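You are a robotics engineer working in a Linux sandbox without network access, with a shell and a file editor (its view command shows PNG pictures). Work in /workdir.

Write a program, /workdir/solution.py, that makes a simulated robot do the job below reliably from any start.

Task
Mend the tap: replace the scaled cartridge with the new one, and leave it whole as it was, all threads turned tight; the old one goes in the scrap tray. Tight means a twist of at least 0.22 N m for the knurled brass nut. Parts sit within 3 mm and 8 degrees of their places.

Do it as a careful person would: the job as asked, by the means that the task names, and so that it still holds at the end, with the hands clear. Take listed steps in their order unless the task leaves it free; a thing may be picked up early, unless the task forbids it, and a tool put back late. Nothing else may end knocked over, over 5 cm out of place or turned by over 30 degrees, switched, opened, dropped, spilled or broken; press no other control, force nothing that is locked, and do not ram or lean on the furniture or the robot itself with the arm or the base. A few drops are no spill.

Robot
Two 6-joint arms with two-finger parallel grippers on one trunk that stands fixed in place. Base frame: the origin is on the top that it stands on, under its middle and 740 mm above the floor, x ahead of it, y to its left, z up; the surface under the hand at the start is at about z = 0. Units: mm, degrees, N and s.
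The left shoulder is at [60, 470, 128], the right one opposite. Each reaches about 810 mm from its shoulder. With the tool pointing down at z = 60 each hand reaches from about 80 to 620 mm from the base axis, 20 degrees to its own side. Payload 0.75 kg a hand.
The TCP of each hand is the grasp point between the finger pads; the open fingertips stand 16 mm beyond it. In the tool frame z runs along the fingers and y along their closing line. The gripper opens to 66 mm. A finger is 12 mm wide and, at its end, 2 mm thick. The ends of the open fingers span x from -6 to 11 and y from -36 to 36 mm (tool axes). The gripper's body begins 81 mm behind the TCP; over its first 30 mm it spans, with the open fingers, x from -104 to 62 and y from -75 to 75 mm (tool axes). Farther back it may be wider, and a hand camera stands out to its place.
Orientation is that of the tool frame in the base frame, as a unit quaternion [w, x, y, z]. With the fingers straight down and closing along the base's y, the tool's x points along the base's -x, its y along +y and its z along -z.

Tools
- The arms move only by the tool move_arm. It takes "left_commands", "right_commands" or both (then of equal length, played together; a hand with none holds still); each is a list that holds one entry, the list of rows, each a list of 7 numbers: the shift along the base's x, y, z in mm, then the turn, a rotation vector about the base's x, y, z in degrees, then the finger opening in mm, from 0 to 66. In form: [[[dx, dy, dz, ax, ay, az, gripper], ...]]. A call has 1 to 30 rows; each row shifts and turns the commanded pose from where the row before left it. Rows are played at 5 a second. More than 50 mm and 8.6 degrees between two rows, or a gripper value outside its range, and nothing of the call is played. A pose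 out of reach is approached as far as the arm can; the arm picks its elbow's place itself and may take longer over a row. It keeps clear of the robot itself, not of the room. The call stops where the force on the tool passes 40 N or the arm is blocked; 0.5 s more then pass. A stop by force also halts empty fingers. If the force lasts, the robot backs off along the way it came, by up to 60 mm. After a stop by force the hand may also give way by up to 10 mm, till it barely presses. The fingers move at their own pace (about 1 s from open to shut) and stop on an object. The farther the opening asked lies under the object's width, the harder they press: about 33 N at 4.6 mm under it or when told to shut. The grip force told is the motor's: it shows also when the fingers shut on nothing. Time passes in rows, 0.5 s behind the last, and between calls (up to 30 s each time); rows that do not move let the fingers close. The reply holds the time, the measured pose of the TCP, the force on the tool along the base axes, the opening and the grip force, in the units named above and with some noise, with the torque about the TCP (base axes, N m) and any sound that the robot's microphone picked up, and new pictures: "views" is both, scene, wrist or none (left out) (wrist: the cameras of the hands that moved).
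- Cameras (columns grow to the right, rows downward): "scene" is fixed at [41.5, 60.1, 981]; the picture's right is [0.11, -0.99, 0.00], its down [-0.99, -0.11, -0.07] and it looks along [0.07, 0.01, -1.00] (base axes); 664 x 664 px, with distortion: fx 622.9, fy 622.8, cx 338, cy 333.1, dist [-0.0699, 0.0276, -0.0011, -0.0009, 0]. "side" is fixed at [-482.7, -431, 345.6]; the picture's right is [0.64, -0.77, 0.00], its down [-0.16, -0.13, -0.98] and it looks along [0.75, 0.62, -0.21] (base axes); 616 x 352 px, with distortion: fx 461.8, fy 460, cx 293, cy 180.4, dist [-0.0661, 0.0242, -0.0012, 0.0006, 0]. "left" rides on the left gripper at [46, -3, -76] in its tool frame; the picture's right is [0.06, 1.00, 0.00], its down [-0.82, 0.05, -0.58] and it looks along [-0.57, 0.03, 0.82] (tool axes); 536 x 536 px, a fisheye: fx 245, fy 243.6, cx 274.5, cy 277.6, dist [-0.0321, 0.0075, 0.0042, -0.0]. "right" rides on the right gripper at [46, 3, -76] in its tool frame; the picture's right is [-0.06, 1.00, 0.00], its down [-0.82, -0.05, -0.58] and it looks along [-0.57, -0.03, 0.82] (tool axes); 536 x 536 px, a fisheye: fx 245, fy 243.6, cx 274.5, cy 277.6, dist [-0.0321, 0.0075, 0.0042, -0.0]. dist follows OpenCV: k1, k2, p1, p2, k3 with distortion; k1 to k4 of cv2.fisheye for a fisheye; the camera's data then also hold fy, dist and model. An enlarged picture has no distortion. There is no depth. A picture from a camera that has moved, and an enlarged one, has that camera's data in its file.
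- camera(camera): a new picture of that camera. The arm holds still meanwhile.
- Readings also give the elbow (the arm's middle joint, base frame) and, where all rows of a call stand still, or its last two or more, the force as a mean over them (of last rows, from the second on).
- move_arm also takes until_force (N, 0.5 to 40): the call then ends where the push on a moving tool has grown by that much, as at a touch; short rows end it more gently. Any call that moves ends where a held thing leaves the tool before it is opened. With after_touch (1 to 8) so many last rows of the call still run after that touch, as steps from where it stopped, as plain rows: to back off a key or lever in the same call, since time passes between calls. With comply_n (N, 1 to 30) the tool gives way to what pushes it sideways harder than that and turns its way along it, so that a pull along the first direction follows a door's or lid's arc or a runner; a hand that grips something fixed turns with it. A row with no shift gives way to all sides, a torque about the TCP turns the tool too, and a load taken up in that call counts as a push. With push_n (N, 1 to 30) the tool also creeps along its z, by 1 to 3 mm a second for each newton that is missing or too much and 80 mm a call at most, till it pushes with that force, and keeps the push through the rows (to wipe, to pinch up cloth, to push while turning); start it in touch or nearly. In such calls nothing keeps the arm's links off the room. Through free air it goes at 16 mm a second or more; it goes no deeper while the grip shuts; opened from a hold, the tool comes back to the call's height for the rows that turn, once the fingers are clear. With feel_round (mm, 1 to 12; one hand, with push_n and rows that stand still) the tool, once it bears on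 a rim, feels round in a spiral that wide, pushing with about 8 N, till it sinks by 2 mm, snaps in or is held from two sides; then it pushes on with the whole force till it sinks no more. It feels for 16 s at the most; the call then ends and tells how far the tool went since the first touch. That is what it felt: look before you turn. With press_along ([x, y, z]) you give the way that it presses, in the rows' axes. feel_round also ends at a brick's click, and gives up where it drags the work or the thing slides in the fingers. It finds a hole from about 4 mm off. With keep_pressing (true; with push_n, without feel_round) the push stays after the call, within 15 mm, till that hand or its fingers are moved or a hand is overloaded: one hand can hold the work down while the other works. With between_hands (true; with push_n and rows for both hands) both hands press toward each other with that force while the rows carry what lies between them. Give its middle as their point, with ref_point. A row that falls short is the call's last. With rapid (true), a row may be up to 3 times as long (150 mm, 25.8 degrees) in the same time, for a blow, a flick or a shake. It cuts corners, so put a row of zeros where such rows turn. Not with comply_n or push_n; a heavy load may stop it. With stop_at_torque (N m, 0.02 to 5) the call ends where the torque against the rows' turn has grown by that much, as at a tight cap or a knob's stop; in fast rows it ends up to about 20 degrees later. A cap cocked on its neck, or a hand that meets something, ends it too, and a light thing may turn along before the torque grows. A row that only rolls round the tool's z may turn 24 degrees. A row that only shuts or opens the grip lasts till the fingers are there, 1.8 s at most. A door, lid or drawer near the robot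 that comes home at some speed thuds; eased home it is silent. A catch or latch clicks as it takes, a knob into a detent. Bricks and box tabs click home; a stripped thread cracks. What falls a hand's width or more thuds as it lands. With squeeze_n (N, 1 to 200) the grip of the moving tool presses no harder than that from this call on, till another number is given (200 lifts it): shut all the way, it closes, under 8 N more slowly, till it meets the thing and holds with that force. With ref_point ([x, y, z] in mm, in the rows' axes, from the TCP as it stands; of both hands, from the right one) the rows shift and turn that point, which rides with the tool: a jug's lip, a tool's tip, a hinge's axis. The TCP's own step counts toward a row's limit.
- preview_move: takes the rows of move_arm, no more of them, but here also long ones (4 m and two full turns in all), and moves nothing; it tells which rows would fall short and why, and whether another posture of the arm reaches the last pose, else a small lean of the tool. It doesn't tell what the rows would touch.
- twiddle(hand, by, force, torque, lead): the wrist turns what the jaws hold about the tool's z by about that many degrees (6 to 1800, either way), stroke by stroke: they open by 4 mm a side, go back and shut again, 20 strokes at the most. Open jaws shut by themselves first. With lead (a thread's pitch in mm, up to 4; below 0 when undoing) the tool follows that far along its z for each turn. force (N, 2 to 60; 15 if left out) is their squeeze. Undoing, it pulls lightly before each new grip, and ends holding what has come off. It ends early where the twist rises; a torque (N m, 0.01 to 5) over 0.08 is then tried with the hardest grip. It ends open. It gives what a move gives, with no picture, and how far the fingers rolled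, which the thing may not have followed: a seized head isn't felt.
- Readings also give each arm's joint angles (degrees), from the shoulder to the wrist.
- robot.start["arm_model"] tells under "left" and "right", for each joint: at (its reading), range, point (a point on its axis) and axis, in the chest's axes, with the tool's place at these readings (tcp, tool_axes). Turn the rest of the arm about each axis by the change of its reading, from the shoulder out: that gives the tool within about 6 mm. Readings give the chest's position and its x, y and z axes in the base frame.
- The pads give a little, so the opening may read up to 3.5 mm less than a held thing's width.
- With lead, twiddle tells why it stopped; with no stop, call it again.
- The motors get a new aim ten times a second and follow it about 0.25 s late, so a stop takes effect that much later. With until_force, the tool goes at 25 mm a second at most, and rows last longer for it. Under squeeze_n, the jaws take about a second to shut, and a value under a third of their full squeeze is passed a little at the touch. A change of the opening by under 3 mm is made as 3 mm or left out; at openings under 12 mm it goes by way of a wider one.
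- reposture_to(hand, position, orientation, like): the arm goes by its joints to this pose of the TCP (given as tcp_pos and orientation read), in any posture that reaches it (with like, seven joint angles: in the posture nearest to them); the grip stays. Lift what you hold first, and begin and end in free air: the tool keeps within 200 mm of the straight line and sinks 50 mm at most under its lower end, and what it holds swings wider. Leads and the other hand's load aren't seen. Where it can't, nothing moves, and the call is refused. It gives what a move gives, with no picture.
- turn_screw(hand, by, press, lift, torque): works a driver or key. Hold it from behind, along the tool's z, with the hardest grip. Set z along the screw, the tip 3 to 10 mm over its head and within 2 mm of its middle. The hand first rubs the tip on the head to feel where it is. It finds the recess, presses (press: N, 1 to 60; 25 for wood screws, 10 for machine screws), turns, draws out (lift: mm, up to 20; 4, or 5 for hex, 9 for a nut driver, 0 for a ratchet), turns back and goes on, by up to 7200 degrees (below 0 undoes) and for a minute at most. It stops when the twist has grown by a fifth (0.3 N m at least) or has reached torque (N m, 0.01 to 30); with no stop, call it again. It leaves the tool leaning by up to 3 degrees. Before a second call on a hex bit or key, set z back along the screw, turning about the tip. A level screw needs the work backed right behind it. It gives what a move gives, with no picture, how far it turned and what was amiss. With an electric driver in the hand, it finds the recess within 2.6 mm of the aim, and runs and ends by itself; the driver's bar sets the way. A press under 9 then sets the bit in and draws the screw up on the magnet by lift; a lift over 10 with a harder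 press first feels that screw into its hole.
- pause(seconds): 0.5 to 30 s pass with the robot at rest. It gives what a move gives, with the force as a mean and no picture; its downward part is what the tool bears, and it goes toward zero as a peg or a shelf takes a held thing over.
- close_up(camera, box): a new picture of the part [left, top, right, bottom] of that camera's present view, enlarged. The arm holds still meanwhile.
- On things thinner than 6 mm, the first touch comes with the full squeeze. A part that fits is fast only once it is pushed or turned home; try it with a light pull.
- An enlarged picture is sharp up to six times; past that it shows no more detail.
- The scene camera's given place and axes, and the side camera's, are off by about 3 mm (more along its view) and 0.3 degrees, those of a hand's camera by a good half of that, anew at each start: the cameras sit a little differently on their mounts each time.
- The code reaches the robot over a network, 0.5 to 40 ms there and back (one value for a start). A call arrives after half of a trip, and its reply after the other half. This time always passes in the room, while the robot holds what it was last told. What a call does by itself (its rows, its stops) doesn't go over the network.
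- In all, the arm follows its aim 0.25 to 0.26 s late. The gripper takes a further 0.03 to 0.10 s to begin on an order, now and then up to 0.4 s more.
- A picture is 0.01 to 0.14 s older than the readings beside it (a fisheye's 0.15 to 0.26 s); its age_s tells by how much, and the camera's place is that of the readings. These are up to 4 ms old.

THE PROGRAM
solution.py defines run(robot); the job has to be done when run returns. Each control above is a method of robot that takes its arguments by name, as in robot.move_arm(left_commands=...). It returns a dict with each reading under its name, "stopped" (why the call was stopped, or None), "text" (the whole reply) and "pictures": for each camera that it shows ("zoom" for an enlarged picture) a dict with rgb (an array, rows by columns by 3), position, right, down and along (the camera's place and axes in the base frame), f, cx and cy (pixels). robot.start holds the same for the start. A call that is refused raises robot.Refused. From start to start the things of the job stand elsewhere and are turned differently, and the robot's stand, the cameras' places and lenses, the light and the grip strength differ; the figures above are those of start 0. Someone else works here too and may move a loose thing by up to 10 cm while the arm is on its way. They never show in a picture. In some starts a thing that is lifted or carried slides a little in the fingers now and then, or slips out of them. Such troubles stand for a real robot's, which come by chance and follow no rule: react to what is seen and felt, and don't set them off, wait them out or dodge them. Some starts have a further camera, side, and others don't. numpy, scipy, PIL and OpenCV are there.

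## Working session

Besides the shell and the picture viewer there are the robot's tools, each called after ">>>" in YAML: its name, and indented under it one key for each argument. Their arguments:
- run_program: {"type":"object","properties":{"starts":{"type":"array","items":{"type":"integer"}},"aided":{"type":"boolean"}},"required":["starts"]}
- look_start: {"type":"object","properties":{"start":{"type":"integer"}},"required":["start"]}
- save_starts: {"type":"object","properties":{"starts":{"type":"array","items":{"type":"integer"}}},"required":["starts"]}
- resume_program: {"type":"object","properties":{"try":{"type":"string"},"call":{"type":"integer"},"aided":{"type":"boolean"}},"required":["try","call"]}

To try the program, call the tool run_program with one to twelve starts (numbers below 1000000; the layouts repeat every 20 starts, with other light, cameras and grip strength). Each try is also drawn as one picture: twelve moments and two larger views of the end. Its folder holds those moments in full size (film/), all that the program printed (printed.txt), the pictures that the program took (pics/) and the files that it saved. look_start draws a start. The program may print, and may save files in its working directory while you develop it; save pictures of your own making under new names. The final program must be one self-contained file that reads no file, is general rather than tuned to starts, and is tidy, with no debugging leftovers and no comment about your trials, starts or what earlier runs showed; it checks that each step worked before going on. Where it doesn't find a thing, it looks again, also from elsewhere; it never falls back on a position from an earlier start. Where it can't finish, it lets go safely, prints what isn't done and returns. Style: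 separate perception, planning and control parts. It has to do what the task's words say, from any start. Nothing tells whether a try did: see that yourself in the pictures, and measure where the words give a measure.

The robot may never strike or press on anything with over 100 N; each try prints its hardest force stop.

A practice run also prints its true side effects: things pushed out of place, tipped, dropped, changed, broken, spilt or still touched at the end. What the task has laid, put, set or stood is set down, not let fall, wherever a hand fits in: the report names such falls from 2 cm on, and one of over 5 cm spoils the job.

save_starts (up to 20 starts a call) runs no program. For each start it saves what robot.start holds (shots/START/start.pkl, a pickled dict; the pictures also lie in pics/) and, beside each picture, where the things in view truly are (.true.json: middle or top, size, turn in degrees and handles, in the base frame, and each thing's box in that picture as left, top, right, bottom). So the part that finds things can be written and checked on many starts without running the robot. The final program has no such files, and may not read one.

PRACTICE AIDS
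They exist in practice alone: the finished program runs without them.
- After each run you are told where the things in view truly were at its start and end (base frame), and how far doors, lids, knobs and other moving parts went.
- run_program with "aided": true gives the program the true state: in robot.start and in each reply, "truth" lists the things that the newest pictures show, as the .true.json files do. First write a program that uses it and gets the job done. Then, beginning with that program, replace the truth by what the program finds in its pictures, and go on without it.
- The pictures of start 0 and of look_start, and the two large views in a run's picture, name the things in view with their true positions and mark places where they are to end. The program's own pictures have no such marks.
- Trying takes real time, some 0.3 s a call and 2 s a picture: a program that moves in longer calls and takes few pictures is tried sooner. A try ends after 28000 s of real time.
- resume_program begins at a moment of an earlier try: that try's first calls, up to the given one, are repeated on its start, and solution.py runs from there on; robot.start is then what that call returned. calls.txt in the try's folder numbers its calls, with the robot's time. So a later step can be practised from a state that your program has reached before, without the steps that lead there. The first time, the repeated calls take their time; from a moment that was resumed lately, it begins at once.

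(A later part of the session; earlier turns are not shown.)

```bash
cd /workdir; cat src/a_head.py src/c1_shapes.py src/c2_things.py
```

```text
"""Mend the tap.

The lever, the dome cover, the nut and the ring are taken off and stood on the table, the scaled
cartridge is set into the scrap tray, the new one is put in with its lug in the slot, and the
other parts go back in reverse order.

Lengths are in mm and angles in degrees. A pose is a 4 x 4 matrix.
"""
from contextlib import suppress
from dataclasses import dataclass, field
from functools import cached_property, partial

import cv2
import numpy as np
from scipy.optimize import least_squares
from scipy.spatial.transform import Rotation


class Mishap(Exception):
    """A step did not work out; it may be tried again."""


class GiveUp(Exception):
    """The job cannot be finished."""


# ======================================================================================
# Geometry
# ======================================================================================

DOWN = np.diag([-1.0, 1.0, -1.0, 1.0])  # the tool with its fingers straight down, at yaw 0
STILL = np.zeros(6)  # neither a shift nor a turn


def pose(position=(0, 0, 0), turn=(0, 0, 0)):
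    """The pose with this position and this rotation vector."""
    matrix = np.eye(4)
    matrix[:3, :3] = cv2.Rodrigues(np.radians(np.asarray(turn, float)))[0]
    matrix[:3, 3] = position
    return matrix


def upright(x=0.0, y=0.0, z=0.0, yaw=0.0):
    return pose((x, y, z), (0, 0, yaw))


def inverse(matrix):
    return np.linalg.inv(matrix)


def carry(matrix, points):
    """Points given in the frame `matrix`, in the frame that it is given in."""
    return np.asarray(points, float) @ matrix[:3, :3].T + matrix[:3, 3]


def turn_of(matrix):
    return Rotation.from_matrix(matrix[:3, :3]).as_rotvec(degrees=True)


def six(matrix):
    """Position and rotation vector in one array."""
    return np.r_[matrix[:3, 3], turn_of(matrix)]


def from_six(values):
    return pose(values[:3], values[3:])


def step_between(start, end):
    """The shift and the turn, both in base axes, that lead from one pose to the other."""
    return np.r_[end[:3, 3] - start[:3, 3], turn_of(end[:3, :3] @ start[:3, :3].T)]


def stepped(start, step):
    end = pose(turn=step[3:]) @ start
    end[:3, 3] = start[:3, 3] + step[:3]
    return end


def yaw_of(matrix):
    """The heading of a frame, upright or pointing down, taken from its y axis."""
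    return np.degrees(np.arctan2(-matrix[0, 1], matrix[1, 1]))


def tilt_of(matrix):
    return np.degrees(np.arccos(np.clip(matrix[2, 2], -1, 1)))


def distance(one, other):
    """How far apart two poses are in plan."""
    return np.linalg.norm(one[:2, 3] - other[:2, 3])


def levelled(matrix):
    return upright(*matrix[:3, 3], yaw_of(matrix))


def wrap(angle, period=360.0):
    return (angle + period / 2) % period - period / 2


def circle(count):
    """Unit vectors evenly spread round the z axis."""
    angle = np.linspace(0, 2 * np.pi, count, endpoint=False)
    return np.c_[np.cos(angle), np.sin(angle), np.zeros(count)]


def spread(*deviations):
    """The covariance of independent errors of these sizes."""
    return np.diag(np.square(np.array(deviations, float)))


def frame(position, axes):
    """The pose whose x, y and z axes are the rows of `axes`, made exactly square."""
    left, _, right = np.linalg.svd(np.array(axes, float).T)
    matrix = pose(position)
    matrix[:3, :3] = left @ right
    return matrix


# ======================================================================================
# What the things look like
# ======================================================================================

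# How an edge shows: by any contrast, or by what lies inside it being warmer, bluer, redder or
# darker than what lies outside.
ANY, WARM, BLUE, RED, DARK = range(5)
TINTS = np.array([[0, 0, 0], [1, -0.3, -0.7], [-0.8, -0.2, 1], [1, -0.8, -0.2], [0, 0, 0]])


@dataclass
class Rim:
    """A level circle. Like all edges it is traced as points, tangents and outward directions.

    With `drop` it tops a wall of that height, whose foot is the outline where it faces the eye.
    """
    radius: float
    z: float
    cue: int = ANY
    drop: float = 0.0
    hole: bool = False
    centre: tuple = (0, 0)
    count: int = 60

    def trace(self, eye):
        radial = circle(self.count)
        points = radial * self.radius + [*self.centre, self.z]
        out = -radial if self.hole else radial
        points[((eye - points) * out).sum(axis=1) > 0, 2] -= self.drop
        return points, np.cross([0, 0, 1], radial), out


@dataclass
class Wall:
    """The two sides of a standing cylinder, as the eye sees them."""
    radius: float
    low: float
    high: float
    cue: int = ANY
    count: int = 10

    def trace(self, eye):
        half = np.arccos(min(self.radius / np.hypot(*eye[:2]), 1))
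        angle = np.repeat(np.arctan2(eye[1], eye[0]) + np.array([-half, half]), self.count)
        out = np.c_[np.cos(angle), np.sin(angle), np.zeros_like(angle)]
        points = out * self.radius
        points[:, 2] = np.tile(np.linspace(self.low, self.high, self.count), 2)
        return points, np.tile([0.0, 0, 1], (len(out), 1)), out


@dataclass
class Line:
    """A straight edge; `drop` is as for a rim."""
    start: tuple
    end: tuple
    out: tuple
    cue: int = ANY
    count: int = 12
    drop: float = 0.0

    def trace(self, eye):
        points = np.linspace(self.start, self.end, self.count, dtype=float)
        if (eye - points[0]) @ self.out > 0:
            points[:, 2] -= self.drop
        along = points[-1] - points[0]
        along /= np.linalg.norm(along)
        return points, np.tile(along, (self.count, 1)), np.tile(self.out, (self.count, 1))


def rectangle(half_x, half_y, z, cue, count, drop=0.0, share=0.92):
    """The middle parts of the four sides of a level rectangle."""
    x, y = share * half_x, share * half_y
    return [line for s in (-1, 1) for line in (
        Line((s * half_x, -y, z), (s * half_x, y, z), (s, 0, 0), cue, count, drop),
        Line((-x, s * half_y, z), (x, s * half_y, z), (0, s, 0), cue, count, drop))]


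def lathe(heights, radii, bore=None):
    """The test whether points lie well inside a turned body with this profile."""
    def inside(points):
        radius, z = np.hypot(points[..., 0], points[..., 1]), points[..., 2]
        solid = (radius < np.interp(z, heights, radii, -1, -1) - 0.5) & (z < heights[-1] - 0.4)
        return solid if bore is None else solid & (radius > np.interp(z, heights, bore) + 0.5)
    return inside


def bar(half_width, near, far, middle, slope, half_height):
    """The test whether points lie inside a bar that rises along y."""
    def inside(points):
        x, y, z = np.moveaxis(points, -1, 0)
        return ((np.abs(x) < half_width) & (y > near) & (y < far)
                & (np.abs(z - middle - slope * y) < half_height))
    return inside


@dataclass
class Shape:
    """Edges that show in pictures, and the solids that may hide them."""
    edges: list
    solids: list = field(default_factory=list)

    def outline(self, eye, hiders=()):
        """Points, tangents, outward directions and cues of the edges that the eye can see.

        `hiders` are other shapes, each with the pose that leads from this frame into its own.
        """
        traces = [edge.trace(eye) for edge in self.edges]
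        points, tangents, outward = (np.concatenate(column) for column in zip(*traces))
        cues = np.repeat([edge.cue for edge in self.edges], [len(trace[0]) for trace in traces])
        length = np.linalg.norm(eye - points, axis=1)
        depths = np.r_[np.arange(0.6, 10, 0.6), np.arange(10, 200, 2.0)]
        rays = points + (eye - points) * np.minimum(depths[:, None] / length, 1)[..., None]
        seen = np.ones(len(points), bool)
        for shape, into in [(self, np.eye(4)), *hiders]:
            local = carry(into, rays)
            for inside in shape.solids:
                seen &= ~inside(local).any(axis=0)
        return points[seen], tangents[seen], outward[seen], cues[seen]


@dataclass
class Patch:
    """A level region that speaks for a thing (or, with a weight below 0, against it) by colour."""
    z: float
    colours: str
    weight: float
    region: callable


def annulus(inner, outer):
    return lambda x, y: (np.hypot(x, y) >= inner) & (np.hypot(x, y) < outer)


def box(half_x, near, far):
    return lambda x, y: (np.abs(x) < half_x) & (y > near) & (y < far)


def without(region, *holes):
    return lambda x, y: region(x, y) & ~np.any([hole(x, y) for hole in holes], axis=0)


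@dataclass
class Block:
    """Room that a thing takes up: a rounded rectangle in plan, and its height."""
    top: float
    radius: float = 0.0
    half_width: float = 0.0
    near: float = 0.0
    far: float = 0.0

    def distance(self, x, y):
        beyond = np.maximum(np.maximum(self.near - y, y - self.far), 0)
        return np.hypot(np.maximum(np.abs(x) - self.half_width, 0), beyond) - self.radius


@dataclass(eq=False)
class Thing:
    """A thing on the bench. Its frame stands upright in the middle of its underside."""
    name: str
    blocks: list
    extent: float = 0.0  # its patches lie within this distance of its middle
    patches: list = ()
    yaws: range = (0,)  # the headings that its patches tell apart


@dataclass(eq=False)
class Part(Thing):
    """A part of the tap. Turned as the tap is, it has its handle along +y or its lug along -y."""
    shape: Shape = None
    seat: float = 0.0  # height of its underside when it is in place
    proud: float = 0.0  # how far above that it rests until it is pressed or screwed home
    entry: float = 0.0  # how far above that it may first touch the tap on its way in
    grip: float = 0.0  # height of the TCP over its underside when it is held
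    width: float = 0.0  # the opening of the fingers on it
    grip_yaws: tuple = ()  # how the tool may be turned against it; any way if there are none

    @property
    def height(self):
        return max(block.top for block in self.blocks)

    @property
    def radius(self):
        return self.blocks[0].radius


TRUNK = Thing("trunk", [Block(60, radius=50), Block(105, radius=35)] + [
    Block(high, radius=17, near=0.38 * (low - 95), far=170)
    for low, high in ((105, 140), (140, 180), (180, 230), (230, 800))])
TRUNK_PLACE = upright(yaw=90)

LEAFLET = Thing(
    "leaflet", [Block(min(2 * (depth + 20), 265), half_width=210, near=depth, far=195)
                for depth in range(0, 140, 20)],
    extent=260, yaws=range(-150, -29, 3),
    patches=[Patch(15, "white", 0.5, box(205, 0, 20)), Patch(70, "white", 0.5, box(205, 25, 45)),
             Patch(0, "white", -0.6, box(205, -30, -5)),
             Patch(40, "white", -0.4, without(box(245, 5, 35), box(215, 0, 40)))])

TRAY = Thing(
    "scrap tray", [Block(30, half_width=75, near=-55, far=55)], extent=110, yaws=range(0, 180, 4),
    patches=[Patch(28, "red", 1, box(74, -54, 54)),
             Patch(25, "red", -1, without(box(88, -68, 68), box(77, -57, 57)))])

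TAP = Thing(
    "tap", [Block(12, half_width=45, near=-60, far=60), Block(80, radius=29),
            Block(80, radius=17, far=110)],
    extent=120, yaws=range(-180, 180, 6),
    patches=[Patch(8, "wood beige", 0.75, without(box(44, -59, 59), annulus(0, 30), box(17, 0, 60))),
             Patch(8, "wood beige", -0.6, without(box(58, -73, 73), box(47, -62, 62))),
             Patch(68, "grey", 0.25, box(9, 65, 115))])

BOARD = Shape(rectangle(45, 60, 7.6, WARM, count=30, drop=7.2),
              [lathe([8, 58, 58.1, 80], [27, 27, 21, 21]), bar(17, 0, 125, 38, 0.2, 16)])

LEVER = Part(
    "lever", [Block(28, radius=20), Block(37, radius=11, far=74)], extent=86,
    yaws=range(-180, 180, 8),
    patches=[Patch(28, "grey", 0.6, annulus(0, 15)), Patch(32, "grey", 0.4, box(7, 20, 78)),
             Patch(28, "grey", -1, without(box(30, -30, 75), annulus(0, 21), box(15, 0, 80)))],
    shape=Shape([Rim(16, 27.7), Rim(20, 1, count=30)] + [line for s in (-1, 1) for line in (
                    Line((s * 9.95, 22, 26.2), (s * 8.65, 45, 27.5), (s, 0, 0)),
                    Line((s * 8.65, 47, 27.5), (s * 9.25, 78, 31.2), (s, 0, 0)))],
                [lathe([0, 22, 27.7], [19.5, 18, 16]), bar(8, 12, 84, 21, 0.12, 2)]),
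    seat=117, proud=2, entry=17, grip=18, width=36.6, grip_yaws=(90, -90))

DOME = Part(
    "dome cover", [Block(58, radius=27)], extent=42,
    patches=[Patch(53, "grey", 1, annulus(15, 25)), Patch(48, "grey", -1, annulus(31, 41))],
    shape=Shape([Rim(27.2, 47.9), Rim(17.6, 58), Rim(13.5, 58, hole=True),
                 Rim(27.1, 0.3, count=40), Wall(27.1, 5, 45)],
                [lathe([0, 47.9, 58], [27, 27, 17.6], [24, 24, 13.5])]),
    seat=58, proud=3, entry=46, grip=42, width=51.8)

NUT = Part(
    "nut", [Block(32, radius=24)], extent=42,
    patches=[Patch(32, "brass wood beige", 1, annulus(14, 22)),
             Patch(32, "brass wood beige", -0.3, annulus(0, 10)),
             Patch(30, "brass wood beige", -0.8, annulus(27, 37))],
    shape=Shape([Rim(22.1, 32), Rim(23.9, 29.8), Rim(13, 32, hole=True), Rim(23.8, 1.5, count=40),
                 Wall(23.8, 4, 27, count=6)],
                [lathe([0, 29.8, 32], [23.8, 23.8, 22], [19, 19, 13])]),
    seat=72, proud=4, entry=26, grip=27, width=45.4)

RING = Part(
    "ring", [Block(8, radius=17.5)], extent=36,
    patches=[Patch(7, "red", 1, annulus(13, 17)), Patch(7, "red", -0.5, annulus(0, 10)),
             Patch(7, "red", -0.5, annulus(21, 28))],
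    shape=Shape([Rim(17.6, 8, RED, drop=8), Rim(12.8, 8, RED, drop=8, hole=True)],
                [lathe([0, 8], [17.6, 17.6], [12.8, 12.8])]),
    seat=90, entry=18, grip=20, width=33.7)


CARTRIDGE_SOLIDS = [lathe([0, 42, 42.1, 60], [17.5, 17.5, 12, 10.6]), bar(4.2, -4.2, 4.2, 70, 0, 14.5)]
LUG = Shape([Line((-2.8, y, 40), (2.8, y, 40), (0, -1, 0), count=5) for y in (-18.7, -19.6)],
            CARTRIDGE_SOLIDS)


def cartridge(name, colours, cue):
    flats = (-4.57, 4.57)
    stem = [Line((x, y, 62), (x, y, 82), (x, y, 0), count=8) for x in flats for y in flats]
    for half, z in ((4.57, 60), (4.57, 84.3), (3.4, 86)):
        stem += rectangle(half, half, z, ANY, count=5, share=0.7)
    return Part(
        name, [Block(60, radius=18), Block(86, radius=7)], extent=42,
        patches=[Patch(42, colours, 0.4, annulus(9, 17)), Patch(14, colours, 0.4, annulus(9, 17)),
                 Patch(60, colours, 0.2, annulus(7, 12)), Patch(30, colours, -0.7, annulus(24, 36))],
        shape=Shape([Rim(17.65, 42), Rim(17.65, 0.3, count=40), Wall(17.65, 8, 38, cue),
                     Rim(12.1, 42, count=30), Rim(10.7, 60, count=30), *stem], CARTRIDGE_SOLIDS),
        seat=48, entry=32, grip=81, width=8, grip_yaws=(0, 90, 180, -90))


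OLD_CARTRIDGE = cartridge("scaled cartridge", "beige wood grey", ANY)
NEW_CARTRIDGE = cartridge("new cartridge", "blue", BLUE)
CARTRIDGES = (OLD_CARTRIDGE, NEW_CARTRIDGE)
COVERS = (LEVER, DOME, NUT, RING)  # what lies over the cartridge, from the outside in


def tap_shape(fitted):
    """The edges of the tap and its board while these parts are on it."""
    screws = [Rim(3.5, 11.2, centre=(x, y), count=10) for x in (-33, 33) for y in (-48, 48)]
    crown = [Rim(27.2, 105.9) if DOME in fitted else Rim(27, 58)]
    if LEVER in fitted:
        crown.append(Rim(16, 144.8))
    return Shape([*BOARD.edges, *screws, Rim(29, 11.7), *crown], BOARD.solids)


OPEN, SHUT = 66.0, 0.0

# The outline of the open fingers as a hand's camera sees it, in the tool frame.
FINGERS = Shape([line for s in (-1, 1) for line in (
    Line((9.1, s * 35.46, 14), (11.94, s * 41.47, 0), (1, 0, 1), DARK, count=16),
    Line((-2.5, s * 33, 15.4), (5, s * 33, 16.2), (0, -s, 0), DARK),
    Line((-1.7, s * 33, 13), (-6.1, s * 33, -12), (0, -s, 0), DARK, count=16))])


def finger_wedges(opening):
    """For each finger: three edges that enclose it in the picture, and a point between them."""
    edges = np.array([[(13.5, 8, 0), (10, 0, 16)], [(9, -0.7, 17), (-4, -0.7, 17)],
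                      [(-4, -0.7, 13), (-7, -0.7, -12)]])
    return [((edges + [0, opening / 2, 0]) * [1, s, 1], np.array([3, s * (opening / 2 + 4), 5]))
            for s in (-1, 1)]


def gripper_underside(opening):
    """Points of the gripper, in the tool frame, that have to stay over whatever is below."""
    fingers = [(x, s * (opening / 2 + y), 16 - rise) for rise in (0, 25, 50) for s in (-1, 1)
               for x in (-5 - 0.25 * rise, 9 + 0.2 * rise) for y in (0, 3 + 0.45 * rise)]
    body = [(x, y, -74) for x in np.linspace(-104, 64, 10) for y in np.linspace(-75, 75, 9)
            if abs(x) < 50 or abs(y) < 40]
    return np.array(fingers + body)
```

```bash
cd /workdir; cat src/d1_view.py src/d2_lug.py
```

```text
# ======================================================================================
# Perception
# ======================================================================================

# Colours as log(red / green) and log(blue / green), counted from those of the table top.
PALETTE = {"table": (0, 0), "grey": (0.2, 0.13), "beige": (0.36, -0.02), "wood": (0.48, -0.2),
           "brass": (0.42, -0.6), "red": (1.05, 0.09), "blue": (-0.3, 0.6)}


class View:
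    """A picture, and how points project into it."""

    def __init__(self, picture):
        self.rgb = picture["rgb"]
        self.pose = frame(picture["position"], [picture[k] for k in ("right", "down", "along")])
        self.focal = np.array([picture["f"], picture.get("fy", picture["f"])])
        self.centre = np.array([picture["cx"], picture["cy"]])
        self.lens, self.dist = picture.get("model"), picture.get("dist")
        self.size = np.array(self.rgb.shape[1::-1])
        self.table_colour = None
        self.blind = []  # wedges behind fingers, as inward normals of planes through the camera

    def pixels(self, local):
        """Where points that are given in the camera's frame show."""
        x, y, z = np.moveaxis(np.asarray(local, float), -1, 0)
        k = self.dist
        if self.lens == "fisheye":
            radius = np.hypot(x, y) + 1e-9
            angle = np.arctan2(radius, z)
            gain = angle * np.polyval([*k[::-1], 1], angle ** 2) / radius
            x, y = x * gain, y * gain
        else:
            x, y = x / np.maximum(z, 1e-3), y / np.maximum(z, 1e-3)
            if self.lens:
                r2 = np.minimum(x * x + y * y, 2)
                gain = np.polyval([k[4], k[1], k[0], 1], r2)
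                x, y = (x * gain + 2 * k[2] * x * y + k[3] * (r2 + 2 * x * x),
                        y * gain + 2 * k[3] * x * y + k[2] * (r2 + 2 * y * y))
        return np.stack([x, y], axis=-1) * self.focal + self.centre

    def shows(self, local):
        pixels = self.pixels(local)
        shown = (local[..., 2] > 10) & np.all((pixels > 3) & (pixels < self.size - 4), axis=-1)
        if self.lens == "fisheye":
            shown &= np.linalg.norm(pixels - self.centre, axis=-1) < self.size[0] / 2 - 8
        for normals in self.blind:
            shown &= np.any(local @ normals.T < 0, axis=-1)
        return shown

    def sample(self, image, points):
        """The values of an image where a grid of points shows; 0 where they do not."""
        local = carry(inverse(self.pose), points)
        pixels = np.where(self.shows(local)[..., None], self.pixels(local), -9)
        return cv2.remap(image, pixels.astype(np.float32), None, cv2.INTER_LINEAR)

    @cached_property
    def smooth(self):
        return cv2.GaussianBlur(self.rgb.astype(np.float32), (0, 0), 0.7)

    @cached_property
    def chroma(self):
        """Each pixel's colour as in the palette, and the logarithm of its brightness."""
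        red, green, blue = cv2.split(np.log(cv2.GaussianBlur(self.smooth, (0, 0), 0.8) + 6))
        return np.dstack([red - green, blue - green, green])

    @cached_property
    def shares(self):
        """For each colour of the palette, and for white, how much each pixel is of that colour."""
        chroma = self.chroma - self.table_colour
        miss = np.stack([np.square(chroma[..., :2] - colour).sum(axis=-1)
                         for colour in PALETTE.values()])
        weight = np.exp((miss.min(axis=0) - miss) / 0.012)
        shares = dict(zip(PALETTE, weight / weight.sum(axis=0)))
        shares["white"] = shares["grey"] * np.clip((chroma[..., 2] + 0.7) / 0.3, 0, 1)
        return shares

    def share(self, colours):
        return sum(self.shares[name] for name in colours.split()).astype(np.float32)


def level_grid(centre, reach, step, z):
    """A square grid of points; its rows run along x and its columns along y."""
    span = step * np.arange(-int(reach / step), int(reach / step) + 1)
    x, y = np.meshgrid(centre[0] + span, centre[1] + span, indexing="ij")
    return np.stack([x, y, np.full_like(x, z, dtype=float)], axis=-1)


def table_colour(view):
    """The commonest colour where the view shows the table before the robot."""
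    colours = view.sample(view.chroma, level_grid((100, 0), 330, 5, 0)).reshape(-1, 3)
    colours = colours[colours[:, 0] < -0.05]
    if not len(colours):
        raise GiveUp("a camera does not show the table")
    colour = np.median(colours, axis=0)
    for radius in (0.2, 0.1, 0.06):
        miss = np.linalg.norm((colours - colour)[:, :2], axis=1)
        colour = np.median(colours[miss <= max(radius, miss.min())], axis=0)
    return colour


def search(view, thing, centre, reach, floor=0.0, allowed=None):
    """Where, within `reach` of `centre`, the colours fit the thing best: a score and a pose."""
    step = thing.extent / 30
    inner = level_grid((0, 0), thing.extent, step, 0)[..., :2]
    grids = [level_grid(centre, reach + thing.extent, step, floor + p.z) for p in thing.patches]
    planes = [view.sample(view.share(p.colours), grid) for p, grid in zip(thing.patches, grids)]
    places = grids[0][..., :2]
    possible = np.linalg.norm(places - centre[:2], axis=-1) <= reach
    if allowed:
        possible &= allowed(places)
    best = (-np.inf, None)
    for yaw in thing.yaws:
        x, y = np.moveaxis(inner @ upright(yaw=yaw)[:2, :2], -1, 0)
        score = np.where(possible, 0.0, -np.inf)
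        for patch, plane in zip(thing.patches, planes):
            mask = patch.region(x, y).astype(np.float32)
            score += cv2.filter2D(plane, -1, mask * (patch.weight / mask.sum()))
        peak = np.unravel_index(score.argmax(), score.shape)
        if score[peak] > best[0]:
            best = (score[peak], upright(*places[peak], floor, yaw))
    return best


@dataclass
class Match:
    """A shape fitted to a view: its pose, how sharply that is known, and how well edges agree."""
    pose: np.ndarray
    information: np.ndarray
    support: float


def edges_across(view, pixels, normals, cues, reach):
    """The four clearest edges across each outline point: their offsets and their strengths."""
    limit = int(reach.max()) + 4
    offsets = np.arange(-limit, limit + 0.1, 0.5)
    across = pixels[:, None] + offsets[:, None] * normals[:, None]
    sideways = normals[:, None, ::-1] * [-1, 1]
    profile = np.mean([cv2.remap(view.smooth, (across + k * sideways).astype(np.float32), None,
                                 cv2.INTER_LINEAR, borderMode=cv2.BORDER_REPLICATE)
                       for k in (-1.5, 0, 1.5)], axis=0)
    light = profile.mean(axis=-1) + 12
    fall = (profile[:, :-4] - profile[:, 4:]) / cv2.blur(light, (13, 1))[:, 2:-2, None]
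    dimming = fall.mean(axis=-1)
    contrast = np.sqrt(dimming ** 2 + 6 * np.square(fall - dimming[..., None]).sum(axis=-1))
    tint = (profile / light[..., None] * TINTS[cues][:, None]).sum(axis=-1)
    response = np.select([cues[:, None] == ANY, cues[:, None] == DARK], [contrast, -dimming],
                         tint[:, :-4] - tint[:, 4:]).clip(0)
    before, here, after = response[:, :-2], response[:, 1:-1], response[:, 2:]
    offsets = offsets[3:-3]
    height = here * ((here > before) & (here >= after) & (np.abs(offsets) <= reach[:, None]))
    exact = offsets + 0.25 * np.clip((before - after) / (before - 2 * here + after - 1e-9), -1, 1)
    clearest = np.argsort(-height, axis=1)[:, :4]
    exact, height = (np.take_along_axis(values, clearest, axis=1) for values in (exact, height))
    return exact, height ** 2 / (height ** 2 + 0.07 ** 2)


def measure_outline(view, shape, placed, covariance, hiders, least_reach):
    """How the outline's points move with the pose, and the edges found across each of them."""
    to_camera = inverse(view.pose) @ placed
    hiders = [(other, inverse(where) @ placed) for other, where in hiders]
    traced = shape.outline(inverse(to_camera)[:3, 3], hiders)
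    shown = view.shows(carry(to_camera, traced[0]))
    if shown.sum() < 15:
        return None
    points, tangents, outward, cues = (column[shown] for column in traced)
    pixels = view.pixels(carry(to_camera, points))

    def image_of(direction):
        return (view.pixels(carry(to_camera, points + 0.01 * direction)) - pixels) / 0.01

    normals = image_of(tangents)[:, ::-1] * [-1, 1]
    normals /= np.linalg.norm(normals, axis=1, keepdims=True) + 1e-12
    normals[(image_of(outward) * normals).sum(axis=1) < 0] *= -1
    by_shift = np.stack([(image_of(axis) * normals).sum(axis=1) for axis in np.eye(3)], axis=1)
    jacobian = np.c_[by_shift, np.radians(np.cross(points, by_shift))]
    reach = np.clip(2.5 * np.sqrt((jacobian @ covariance * jacobian).sum(axis=1)), least_reach, 30)
    return jacobian, *edges_across(view, pixels, normals, cues, reach)


def agree(jacobian, offsets, strengths, so_far, prior, changes, widths):
    """Draw each trial change of pose to the edges near it; give the best, with its quality."""
    def likelihood(width):
        miss = offsets - (changes @ jacobian.T)[..., None]
        return strengths * np.exp(-0.5 * np.square(miss / width))

    for width in widths:
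        near = likelihood(width)
        weight = near / (near.sum(axis=-1, keepdims=True) + 0.15) / max(width, 1) ** 2
        information = (jacobian.T * weight.sum(axis=-1)[:, None]) @ jacobian
        pull = (weight * offsets).sum(axis=-1) @ jacobian - prior @ so_far
        changes = np.linalg.solve(information + prior, pull[..., None])[..., 0]
    support = likelihood(widths[-1]).max(axis=-1)
    total = changes + so_far
    best = np.argmax(support.sum(axis=1) - (total @ prior * total).sum(axis=1))
    return changes[best], information[best], support[best].mean()


def match(view, shape, guess, covariance, hiders=()):
    """Fit a shape to the edges in a view, from a guess of its pose that is this uncertain."""
    prior, placed = np.linalg.inv(covariance), guess
    random = np.random.default_rng(0)
    for trials, least_reach, widths in ((60, 4, (6, 5, 4, 3, 3, 2, 2, 1.5, 1.5, 1, 1)),
                                        (10, 4, (2, 2, 1.5, 1, 1, 0.8, 0.8)),
                                        (0, 2.5, (1, 1, 0.8, 0.8, 0.8))):
        measured = measure_outline(view, shape, placed, covariance, hiders, least_reach)
        if measured is None:
            return Match(guess, np.zeros((6, 6)), 0.0)
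        changes = np.vstack([np.zeros(6), random.multivariate_normal(STILL, covariance, trials)])
        change, information, support = agree(*measured, six(inverse(guess) @ placed), prior,
                                             changes, widths)
        placed = placed @ from_six(change)
        covariance = np.linalg.inv(information / 25 + prior)
    return Match(placed, information, support)


def best_match(view, shape, guesses, covariance, hiders=()):
    """The best fit from several guesses; a clear one ends the search."""
    best = None
    for guess in guesses:
        seen = match(view, shape, guess, covariance, hiders)
        if best is None or seen.support > best.support:
            best = seen
        if best.support > 0.8:
            break
    return best


def find_lug(view, placed):
    """A cartridge's pose, turned by quarters so that it fits the white lug, if that shows."""
    def whiteness(turned):
        points = LUG.outline((inverse(turned) @ view.pose)[:3, 3])[0]
        if len(points) < 5:
            return 0.0
        white = [view.sample(view.share("grey"), carry(turned @ upright(yaw=aside), points)[None])
                 for aside in (0, -26, 26)]
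        return white[0].mean() - np.mean(white[1:])

    options = [placed @ upright(yaw=turn) for turn in (0, 90, 180, 270)]
    scores = np.array([whiteness(option) for option in options])
    second, first = np.sort(scores)[-2:]
    return options[scores.argmax()] if first > max(second, 0) + 0.35 else None
```

```bash
cd /workdir; cat src/e1_arm.py src/e2_bench.py
```

```text
# ======================================================================================
# Planning: the arms
# ======================================================================================

def read_tool(reply, side):
    tool = pose(reply[f"{side}_tcp_pos"])
    tool[:3, :3] = Rotation.from_quat(np.roll(reply[f"{side}_orientation"], -1)).as_matrix()
    return tool


class Arm:
    """The kinematics of one arm, and what has been learnt about the errors of its readings."""

    def __init__(self, start, side):
        model = start["arm_model"][side]
        chest = np.array(start["chest position"])
        self.moving = [i for i, (low, high) in enumerate(model["range"]) if high > low]
        self.rest, self.points, axes = (np.array(model[key], float)[self.moving]
                                        for key in ("at", "point", "axis"))
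        self.points += chest
        self.axes = axes / np.linalg.norm(axes, axis=1, keepdims=True)
        self.tool = frame(np.array(model["tcp"]) + chest, model["tool_axes"])
        self.shoulder, elbow, wrist = self.points[[1, 2, 4]]
        self.span = np.linalg.norm(elbow - self.shoulder) + np.linalg.norm(wrist - elbow)
        self.hand_length = np.linalg.norm(self.tool[:3, 3] - wrist)
        self.offsets = np.zeros(6)  # true joint angles less their readings
        self.given_mount = inverse(read_tool(start, side)) @ View(start["pictures"][side]).pose
        self.mount = self.finger_mount = self.given_mount  # the camera in the tool frame
        self.sightings = []  # joint readings, the tap in the camera's frame, and its weights

    def forward(self, joints, with_jacobian=False):
        chain, axes, points = np.eye(4), [], []
        for axis, point, angle in zip(self.axes, self.points, joints - self.rest):
            axes.append(chain[:3, :3] @ axis)
            points.append(carry(chain, point))
            link = pose(turn=axis * angle)
            link[:3, 3] = point - link[:3, :3] @ point
            chain = chain @ link
        tool = chain @ self.tool
        if not with_jacobian:
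            return tool
        return tool, np.c_[np.radians(np.cross(axes, tool[:3, 3] - np.array(points))), axes].T

    def solve(self, target, joints):
        """The joint angles nearest to `joints` that bring the tool to `target`."""
        joints = np.array(joints, float)
        for _ in range(25):
            tool, jacobian = self.forward(joints, with_jacobian=True)
            change = np.linalg.solve(jacobian.T @ jacobian + 1e-4 * np.eye(6),
                                     jacobian.T @ step_between(tool, target))
            largest = np.abs(change).max()
            joints += change * 15 / max(largest, 15)
            if largest < 1e-3:
                break
        return joints

    def bearing(self, xy):
        away = np.asarray(xy, float)[..., :2] - self.shoulder[:2]
        return np.degrees(np.arctan2(away[..., 1], away[..., 0]))

    def twist(self, xy, yaw):
        """How far the wrist is rolled from the middle of its range at this place and yaw."""
        return wrap(yaw - self.bearing(xy))

    def ceiling(self, xy):
        """The greatest height that the downward tool reaches in comfort over these places."""
        radius = np.linalg.norm(np.asarray(xy, float)[..., :2] - self.shoulder[:2], axis=-1)
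        rise = np.sqrt(np.maximum((self.span - 18) ** 2 - radius ** 2, 0))
        height = self.shoulder[2] + rise - self.hand_length
        return np.where((radius > 190) & (rise > 0), np.minimum(height, 340), -np.inf)

    def calibrate(self, view, seen, tap, deviations):
        """Add a sighting of the tap, and fit the joints' offsets and the camera's mount to all.

        `tap` is where the tap is thought to be, to within `deviations` of x, y and yaw. The
        place that fits best is returned.
        """
        joints = view.joints
        error = np.linalg.inv(seen.information + 1e-6 * np.eye(6)) + spread(*[0.3] * 3, *[0.1] * 3)
        weights = np.linalg.inv(np.linalg.cholesky(error))
        self.sightings.append((joints, inverse(seen.pose) @ view.pose, weights))
        scale = np.r_[[2.5] * 6, 0.5, 0.4, 0.5, 0.2, 0.2, 0.2, deviations]

        def unpack(values):
            offsets, mount, (x, y, yaw) = np.split(values * scale, [6, 12])
            return offsets, self.finger_mount @ from_six(mount), tap @ upright(x, y, 0, yaw)

        def misses(values):
            offsets, mount, place = unpack(values)
            return np.concatenate([values] + [
                weight @ six(into_tap @ inverse(self.forward(read + offsets) @ mount) @ place)
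                for read, into_tap, weight in self.sightings])

        self.offsets, self.mount, place = unpack(least_squares(misses, np.zeros(15)).x)
        return place


# ======================================================================================
# Planning: the bench
# ======================================================================================

MARGINS = (22, 14, 8, 3)  # room to keep at the sides: the first of these that can be had
HEADROOM = 16
NECK_TOP, STEM_TOP = 80, 134
TAP_CEILING, TABLE_CEILING = 190, 150  # a hand works at a place if it can rise so high there


def underside(part, held):
    """Points under a part, in the frame of the tool that holds it at the pose `held`."""
    points = [circle(8) * block.radius + [0, y, 0] for block in part.blocks
              for y in np.arange(block.near, block.far + 1, 18)]
    return carry(held, np.vstack([*points, np.zeros(3)]))


def firmly_held(part, held):
    """Whether a part lies near enough to the middle of the fingers, and in line with them."""
    x, _, z = carry(held, [0, 0, part.grip])
    return abs(x) < 7 and abs(z) < 8 and tilt_of(DOWN @ held) < 10


class Bench:
    """Where the things are, and where there is room between them."""

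    def __init__(self):
        self.places = {TRUNK: TRUNK_PLACE}
        self.fitted = set()  # the parts that are on the tap
        self.scene = None

    def seat(self, part, rise=0.0):
        return self.places[TAP] @ upright(z=part.seat + rise)

    def fit(self, part):
        self.fitted.add(part)
        self.places[part] = self.seat(part)

    def take(self, part):
        self.fitted.discard(part)
        self.places.pop(part, None)

    def move_tap(self, place):
        change = place @ inverse(self.places[TAP])
        for thing in self.fitted | {TAP}:
            self.places[thing] = change @ self.places[thing]

    def on_tap(self, but=None):
        """The shapes of the parts on the tap, with their poses."""
        return [(part.shape, self.places[part]) for part in self.fitted - {but}]

    def hiders(self, part):
        """What may hide a part that is on the tap or over it."""
        return [(BOARD, self.places[TAP]), *self.on_tap(but=part)]

    def at_tap(self, place, within=25):
        return distance(place, self.places[TAP]) < within

    def in_tray(self, place):
        x, y, _ = carry(inverse(self.places[TRAY]), place[:3, 3])
        return abs(x) < 68 and abs(y) < 48

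    def hover(self, part, yaw):
        """The pose from which a hand looks down on a part."""
        place = self.places[part]
        top = max(place[2, 3] + part.height, STEM_TOP if part in self.fitted else 0)
        return upright(*place[:2, 3], top + 34, yaw) @ DOWN

    def heights(self, xy, margin, ignore=()):
        """How high things stand within `margin` of these points."""
        heights = np.zeros(xy.shape[:-1])
        for thing, place in self.places.items():
            if thing not in ignore:
                x, y = np.moveaxis((xy - place[:2, 3]) @ levelled(place)[:2, :2], -1, 0)
                for block in thing.blocks:
                    top = place[2, 3] + block.top
                    heights = np.maximum(heights, top * (block.distance(x, y) < margin))
        return heights

    def floor(self, xy, yaw, points, margin, ignore=()):
        """The lowest height of the TCP at which these points of the tool are over everything."""
        heading = np.exp(1j * np.radians(yaw))[..., None] * (-points[:, 0] + 1j * points[:, 1])
        plan = np.asarray(xy)[..., None, :2] + np.stack([heading.real, heading.imag], axis=-1)
        return (self.heights(plan, margin, ignore) + points[:, 2]).max(axis=-1)

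    def room(self, xy, z, yaws, ignore, points=gripper_underside(OPEN)):
        """For each yaw, the widest of the margins that these points of a tool have here."""
        yaws = np.asarray(yaws, float)
        return np.max([margin * (self.floor(xy, yaws, points, margin, ignore) <= z)
                       for margin in MARGINS], axis=0)

    def merit(self, arm, xy, z, yaws, ignore, twist=0.0):
        """How good each yaw is for work at this place: room first, then a wrist near `twist`."""
        twists = arm.twist(xy, np.asarray(yaws, float))
        merit = 10 * self.room(xy, z, yaws, ignore) - 0.3 * np.abs(twists - twist)
        return np.where(np.abs(twists) < 155, merit, -np.inf)

    def best_yaw(self, arm, xy, z, ignore=(), twist=0.0, load=None):
        """The best yaw for work at this place; `load` are points under a part in the fingers."""
        yaws = np.arange(-180, 180, 10.0)
        merit = self.merit(arm, xy, z, yaws, ignore, twist)
        if load is not None:
            merit += 10 * self.room(xy, load[:, 2].max(), yaws, ignore, load)
        return yaws[merit.argmax()]

    def merit_at_tap(self, arm, part, yaws, twist=0.0):
        return self.merit(arm, self.places[TAP][:2, 3], part.seat + part.grip, yaws,
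                          {TAP, part} | self.fitted, twist)

    def grip_yaw(self, arm, part, for_tap):
        """The best yaw for taking a part, and for bringing it to the tap if that is to follow."""
        place = self.places[part]
        turns = np.array(part.grip_yaws or range(-180, 180, 10), float)
        yaws = yaw_of(place) + turns
        if part in self.fitted:
            return yaws[self.merit_at_tap(arm, part, yaws).argmax()]
        merit = self.merit(arm, place[:2, 3], part.grip, yaws, {part})
        if for_tap and part.grip_yaws:
            merit += self.merit_at_tap(arm, part, yaw_of(self.places[TAP]) + turns)
        return yaws[merit.argmax()]

    def lookouts(self, arm):
        """Poses from which a hand's camera surveys its side of the bench."""
        side = np.sign(arm.shoulder[1])
        for x, y, yaw in ((170, 170, -60), (270, 90, -90), (110, 130, -120), (230, 260, 20)):
            xy = (x, side * y)
            yield upright(*xy, min(arm.ceiling(xy), 270), side * yaw) @ DOWN

    def tap_lookouts(self, arm):
        """Poses from which a hand's camera sees the tap: from before it, then from over it."""
        tap = self.places[TAP][:2, 3]
        toward = (arm.shoulder[:2] - tap) / np.linalg.norm(arm.shoulder[:2] - tap)
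        views = [(130, 250, 0), (190, 190, 0)]
        if arm.ceiling(tap) >= TAP_CEILING:
            views += [(10, 196, 70), (10, 196, -70)]
        for away, z, twist in views:
            xy = tap + min(away, np.linalg.norm(arm.shoulder[:2] - tap) - 230) * toward
            z = min(z, arm.ceiling(xy))
            yield upright(*xy, z, self.best_yaw(arm, xy, z, self.fitted, twist=twist)) @ DOWN

    def stroke(self, arm):
        """The yaws, in rising order, between which the wrist is to turn the nut."""
        middle = arm.bearing(self.places[TAP][:2, 3])
        options = [(middle + shift - half, middle + shift + half)
                   for half in (90, 60, 40) for shift in range(-60, 61, 15)]
        return max(options, key=lambda ends: 0.6 * (ends[1] - ends[0])
                   + self.merit_at_tap(arm, NUT, np.linspace(*ends, 13)).min())

    def free_spot(self, arms, part, near):
        """A place near `near` where the part can stand and all these arms can take it.

        The middle of the bench, which both arms reach, is kept for handing things over.
        """
        spots = level_grid((200, 0), 420, 20, 0).reshape(-1, 3)[:, :2]
        for arm in arms:
            spots = spots[(spots[:, 0] > 30) & (arm.ceiling(spots) > TABLE_CEILING + 5)
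                          & (np.linalg.norm(spots - arm.shoulder[:2], axis=1) > 250)]
        gap = np.max([gap * (self.heights(spots, gap + part.radius, {part}) == 0)
                      for gap in range(0, 65, 5)], axis=0)
        spots, gap = spots[gap >= 15], gap[gap >= 15]
        if not len(spots):
            raise GiveUp(f"there is no free place for the {part.name}")
        around = spots[:, None] + np.vstack([circle(12) * 20, circle(12) * 45])[:, :2]
        bare = self.scene.sample(self.scene.share("table"), np.insert(around, 2, 0, axis=-1))
        cost = np.linalg.norm(spots - near[:2], axis=1) - 4 * gap - 150 * bare.mean(axis=1)
        if len(arms) == 1:
            cost += 400 * (spots[:, 1] * np.sign(arms[0].shoulder[1]) < 90)
        best = np.argsort(cost)[:120]
        room = self.room(spots[best, None], part.grip, range(0, 360, 45), {part})
        return spots[best[np.argmin(cost[best] - 6 * room.mean(axis=1) - 20 * room.max(axis=1))]]

    def route(self, arm, start, goal, points, least=0.0):
        """Poses, a row apart, that take the downward tool from start to goal over everything.

        `points` are those of the tool and its load; the way across is at least `least` high.
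        """
        ends = np.array([start[:2, 3], goal[:2, 3]])
        first, last = (arm.bearing(end[:2, 3]) + arm.twist(end[:2, 3], yaw_of(end))
                       for end in (start, goal))
        vias = level_grid(ends.mean(axis=0), 240, 40, 0).reshape(-1, 3)[:, :2]
        vias = vias[np.isfinite(arm.ceiling(vias))]
        vias = vias[np.argsort(np.linalg.norm(vias[:, None] - ends, axis=2).sum(axis=1))][:70]
        corners = [(*ends.mean(axis=0), (first + last) / 2)]
        corners += [(*via, yaw) for via in vias for yaw in (first, last)]
        for margin in MARGINS:
            for corner in corners:
                plan = in_rows([(*ends[0], first), corner, (*ends[1], last)], (12, 12, 6))
                floor = self.floor(plan[:, :2], plan[:, 2], points, margin) + HEADROOM
                ceiling = arm.ceiling(plan[:, :2]) + 12
                if np.all(floor <= np.maximum(ceiling, min(start[2, 3], goal[2, 3]))):
                    z = arch(np.maximum(floor, least), start[2, 3], goal[2, 3])
                    z = np.minimum(z, np.maximum(ceiling, floor))
                    way = np.vstack([(*ends[0], first, start[2, 3]), np.c_[plan, z],
                                     (*ends[1], last, goal[2, 3])])
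                    return [upright(x, y, z, yaw) @ DOWN
                            for x, y, yaw, z in in_rows(way, (26, 26, 7.5, 22))[1:]]
        raise Mishap("there is no way to that place")


def in_rows(corners, limits):
    """Evenly spaced points along a line with corners, no step longer than the limits."""
    corners = np.array(corners, float)
    run = np.r_[0, np.cumsum(np.linalg.norm(np.diff(corners, axis=0) / limits, axis=1) + 1e-9)]
    marks = np.linspace(0, run[-1], int(run[-1]) + 2)
    return np.stack([np.interp(marks, run, column) for column in corners.T], axis=1)


def arch(floor, first, last):
    """The lowest heights over `floor`, from `first` to `last`, that rise once and sink once."""
    padded = np.r_[floor[0], floor, floor[-1]]
    floor = np.max([padded[:-2], floor, padded[2:], np.full_like(floor, min(first, last))], axis=0)
    return np.minimum(np.maximum.accumulate(floor), np.maximum.accumulate(floor[::-1])[::-1])
```

```bash
cd /workdir; cat src/f1_hand.py src/f2_crew.py
```

```text
# ======================================================================================
# Control
# ======================================================================================

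# How far each joint hangs beyond its command, and how far it trails it either way by friction.
SAG = np.array([0, 0.8, 0.55, 0, 0.1, 0])
DEAD_BAND = np.array([0.24, 0.58, 0.37, 0.08, 0.04, 0.24])


def pushing(force):
    """The options of a move during which the hand pushes straight down."""
    return {"push_n": force, "press_along": [0, 0, -1]}


class Hand:
    """Moves one hand and takes its pictures. Poses are true ones, as far as they are known."""

    def __init__(self, robot, side):
        self.robot, self.side = robot, side
        self.arm = Arm(robot.start, side)
        self.lens = View(robot.start["pictures"][side])
        self.table_colour = None
        self.slack = np.zeros(6)  # by how much the command leads each joint
        self.width = OPEN  # the opening that is asked for
        self.load, self.held = None, None  # the part in the fingers and its pose in the tool frame
        self.snapped = False  # whether a part has been heard to snap home
        self.note(robot.start)

    def note(self, reply):
        tool = read_tool(reply, self.side)
        angles = np.array(reply[f"{self.side}_joint angles"])[self.arm.moving]
        self.joints = self.arm.solve(tool, angles)
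        self.pose = self.arm.forward(self.joints + self.arm.offsets)
        self.opening = reply[f"{self.side}_opening"]
        self.torque = reply[f"{self.side}_wrist_torque"] @ tool[:3, 2]
        self.reply = reply
        self.snapped |= "snap" in str(reply.get("heard"))

    def command(self, joints):
        """The commanded pose at which the arm has these joint angles."""
        return self.arm.forward(joints + self.slack - SAG)

    @property
    def roll_axis(self):
        return self.command(self.joints)[:3, 2]

    @property
    def load_pose(self):
        return self.pose @ self.held

    @property
    def underside(self):
        points = gripper_underside(self.opening)
        return np.vstack([points, underside(self.load, self.held)]) if self.load else points

    # Pictures

    def look(self, point=None, half=125):
        """A picture from this hand: the whole view, or the part of it round a point enlarged."""
        if point is None:
            picture = self.robot.camera(camera=self.side)["pictures"][self.side]
        else:
            middle = self.lens.pixels(carry(inverse(self.pose @ self.arm.mount), point))
            corner = np.clip(middle - half, 0, self.lens.size - 2 * half - 1).astype(int)
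            frame_box = [*corner.tolist(), *(corner + 2 * half).tolist()]
            picture = self.robot.close_up(camera=self.side, box=frame_box)["pictures"]["zoom"]
        view = View(picture)
        view.joints = self.arm.solve(view.pose @ inverse(self.arm.given_mount), self.joints)
        view.table_colour = self.table_colour
        self.joints = view.joints
        self.place(view)
        for edges, within in finger_wedges(self.opening):
            edges, within = (carry(inverse(self.arm.mount), points) for points in (edges, within))
            normals = np.cross(edges[:, 0], edges[:, 1])
            view.blind.append(normals * np.sign(normals @ within)[:, None])
        return view

    def measure_mount(self):
        """Find where the camera sits on the hand from where it sees the open fingers."""
        view = self.look(self.pose[:3, 3])
        view.pose, view.blind = self.arm.given_mount, []
        seen = match(view, FINGERS, np.eye(4), spread(2, 2, 3, 0.15, 0.15, 0.15))
        if seen.support > 0.7:
            self.arm.mount = self.arm.finger_mount = inverse(seen.pose) @ view.pose

    def place(self, view):
        """Give the hand and its latest view the poses that the present calibration tells."""
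        self.pose = self.arm.forward(view.joints + self.arm.offsets)
        view.pose = self.pose @ self.arm.mount

    # Moves by position

    def send(self, steps, **options):
        """Have one call play these steps of shift and turn; tell whether it was stopped."""
        before = self.joints
        rows = [[*map(float, step), self.width] for step in steps]
        self.note(self.robot.move_arm(**{f"{self.side}_commands": [rows]}, **options))
        moved = self.joints - before
        self.slack = np.where(np.abs(moved) > 0.2, np.sign(moved) * DEAD_BAND, self.slack)
        return bool(self.reply["stopped"])

    def play(self, steps, **options):
        """Play any number of steps, of any length."""
        rows = []
        for step in steps:
            pieces = int(max(np.linalg.norm(step[:3]) / 48, np.linalg.norm(step[3:]) / 8.4)) + 1
            rows += [step / pieces] * pieces
        for first in range(0, len(rows), 30):
            if self.send(rows[first:first + 30], **options):
                raise Mishap(f"the {self.side} arm stopped: {self.reply['stopped']}")

    def follow(self, poses):
        """Go through these poses, leading each joint by the play that it has to take up."""
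        arm, joints = self.arm, self.joints
        commands = [self.command(joints)]
        for target in poses:
            ahead = arm.solve(target, joints + arm.offsets) - arm.offsets
            self.slack = np.clip(self.slack + 4 * (ahead - joints), -DEAD_BAND, DEAD_BAND)
            commands.append(self.command(ahead))
            joints = ahead
        lead = joints + self.slack
        self.play([*map(step_between, commands, commands[1:]), STILL, STILL])
        self.slack = np.clip(lead - self.joints, -DEAD_BAND, DEAD_BAND)

    def glide(self, target, pace=15.0):
        """Go straight to a pose near by, at most `pace` mm to a row."""
        start = self.pose
        step = step_between(start, target)
        rows = int(max(np.linalg.norm(step[:3]) / pace, np.linalg.norm(step[3:]) / 7)) + 1
        self.follow([stepped(start, step * (row + 1) / rows) for row in range(rows)])

    def rise(self, height, pace=15.0):
        self.glide(upright(z=height) @ self.pose, pace)

    def settle(self, target, within=1.0, lever=0.0, within_height=2.0, sink=np.inf):
        """Correct the pose until the point `lever` beyond the TCP is this near to its aim.

        With `sink` the hand comes down by so much at a time. That leaves the joints bearing
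        downward, so that the hand does not swerve when it goes on by feel.
        """
        tip = upright(z=lever)
        for attempt in range(12):
            miss = step_between(self.pose @ tip, target @ tip)
            ease = 1 + 0.05 * attempt
            turned = np.linalg.norm(miss[3:]) > 0.7 * ease
            if (not turned and np.linalg.norm(miss[:2]) < within * ease
                    and abs(miss[2]) < within_height * ease):
                return
            miss[3:] *= turned
            miss[2] = max(miss[2], -sink)
            self.glide(stepped(self.pose @ tip, 0.92 * miss) @ inverse(tip))

    def set_fingers(self, width):
        self.width = float(min(width, OPEN))
        self.play([STILL] * 2)

    # Moves by feel

    def press(self, force, rows=5):
        """Creep down, by 2 mm a second for each newton short of this force."""
        self.play([STILL] * rows, **pushing(force))

    def touch_down(self):
        """Lower the hand gently until it comes no farther."""
        for count in range(12):
            height = self.pose[2, 3]
            self.press(3, rows=8)
            if count and height - self.pose[2, 3] < 3:
                return
        raise Mishap("nothing is felt under the hand")

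    def stir(self, radius=3.5, swing=0.0):
        """Push lightly while going round in a spiral, and swinging about the fingers' axis."""
        row = np.arange(30)
        reach = np.minimum(radius * row / 20, radius) * (row < 29)
        path = np.zeros((30, 6))
        path[:, 0], path[:, 1] = reach * np.cos(row * np.pi / 4), reach * np.sin(row * np.pi / 4)
        path[:, 3:] = np.outer(swing * row / 29 * np.sin(row * 2 * np.pi / 14.5), self.roll_axis)
        self.play(np.diff(path, axis=0), **pushing(2))

    def roll(self, angle, pace=22.0, **options):
        """Turn clockwise, as seen from the wrist, about the fingers' axis; tell how far it went."""
        before = self.joints[5]
        rows = int(abs(angle) / pace) + 1
        self.send([np.r_[0, 0, 0, self.roll_axis * angle / rows]] * rows, **options)
        return abs(self.joints[5] - before)


class Crew:
    """The two hands, of which only one is out over the bench at a time."""

    def __init__(self, robot, bench):
        self.bench = bench
        self.hands = [Hand(robot, side) for side in ("left", "right")]
        self.busy = None

    @staticmethod
    def home(hand):
        return upright(*hand.arm.shoulder[:2] + [210, 0], 320) @ DOWN

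    def use(self, hand):
        """Make room for this hand by sending the other one home."""
        if self.busy not in (None, hand):
            self.travel(self.busy, self.home(self.busy), least=200)
        self.busy = hand

    def travel(self, hand, goal, least=0.0):
        self.use(hand)
        hand.follow(self.bench.route(hand.arm, hand.pose, goal, hand.underside, least))

    def nearest(self, place):
        """The hand that has the most height to spare at a place; the left one if both have."""
        return max(self.hands, key=lambda hand: hand.arm.ceiling(place[:2, 3])
                   + 20 * (hand.side == "left"))

    def able(self, *places):
        """The hands that can work at all these places, the one that is out already first."""
        def reaches(hand, place):
            need = TAP_CEILING if self.bench.at_tap(place) else TABLE_CEILING
            ceiling = hand.arm.ceiling(place[:2, 3])
            return ceiling >= need or (hand is self.nearest(place) and ceiling >= need - 70)

        hands = [hand for hand in self.hands if all(reaches(hand, place) for place in places)]
        return sorted(hands, key=lambda hand: hand is not self.busy)
```

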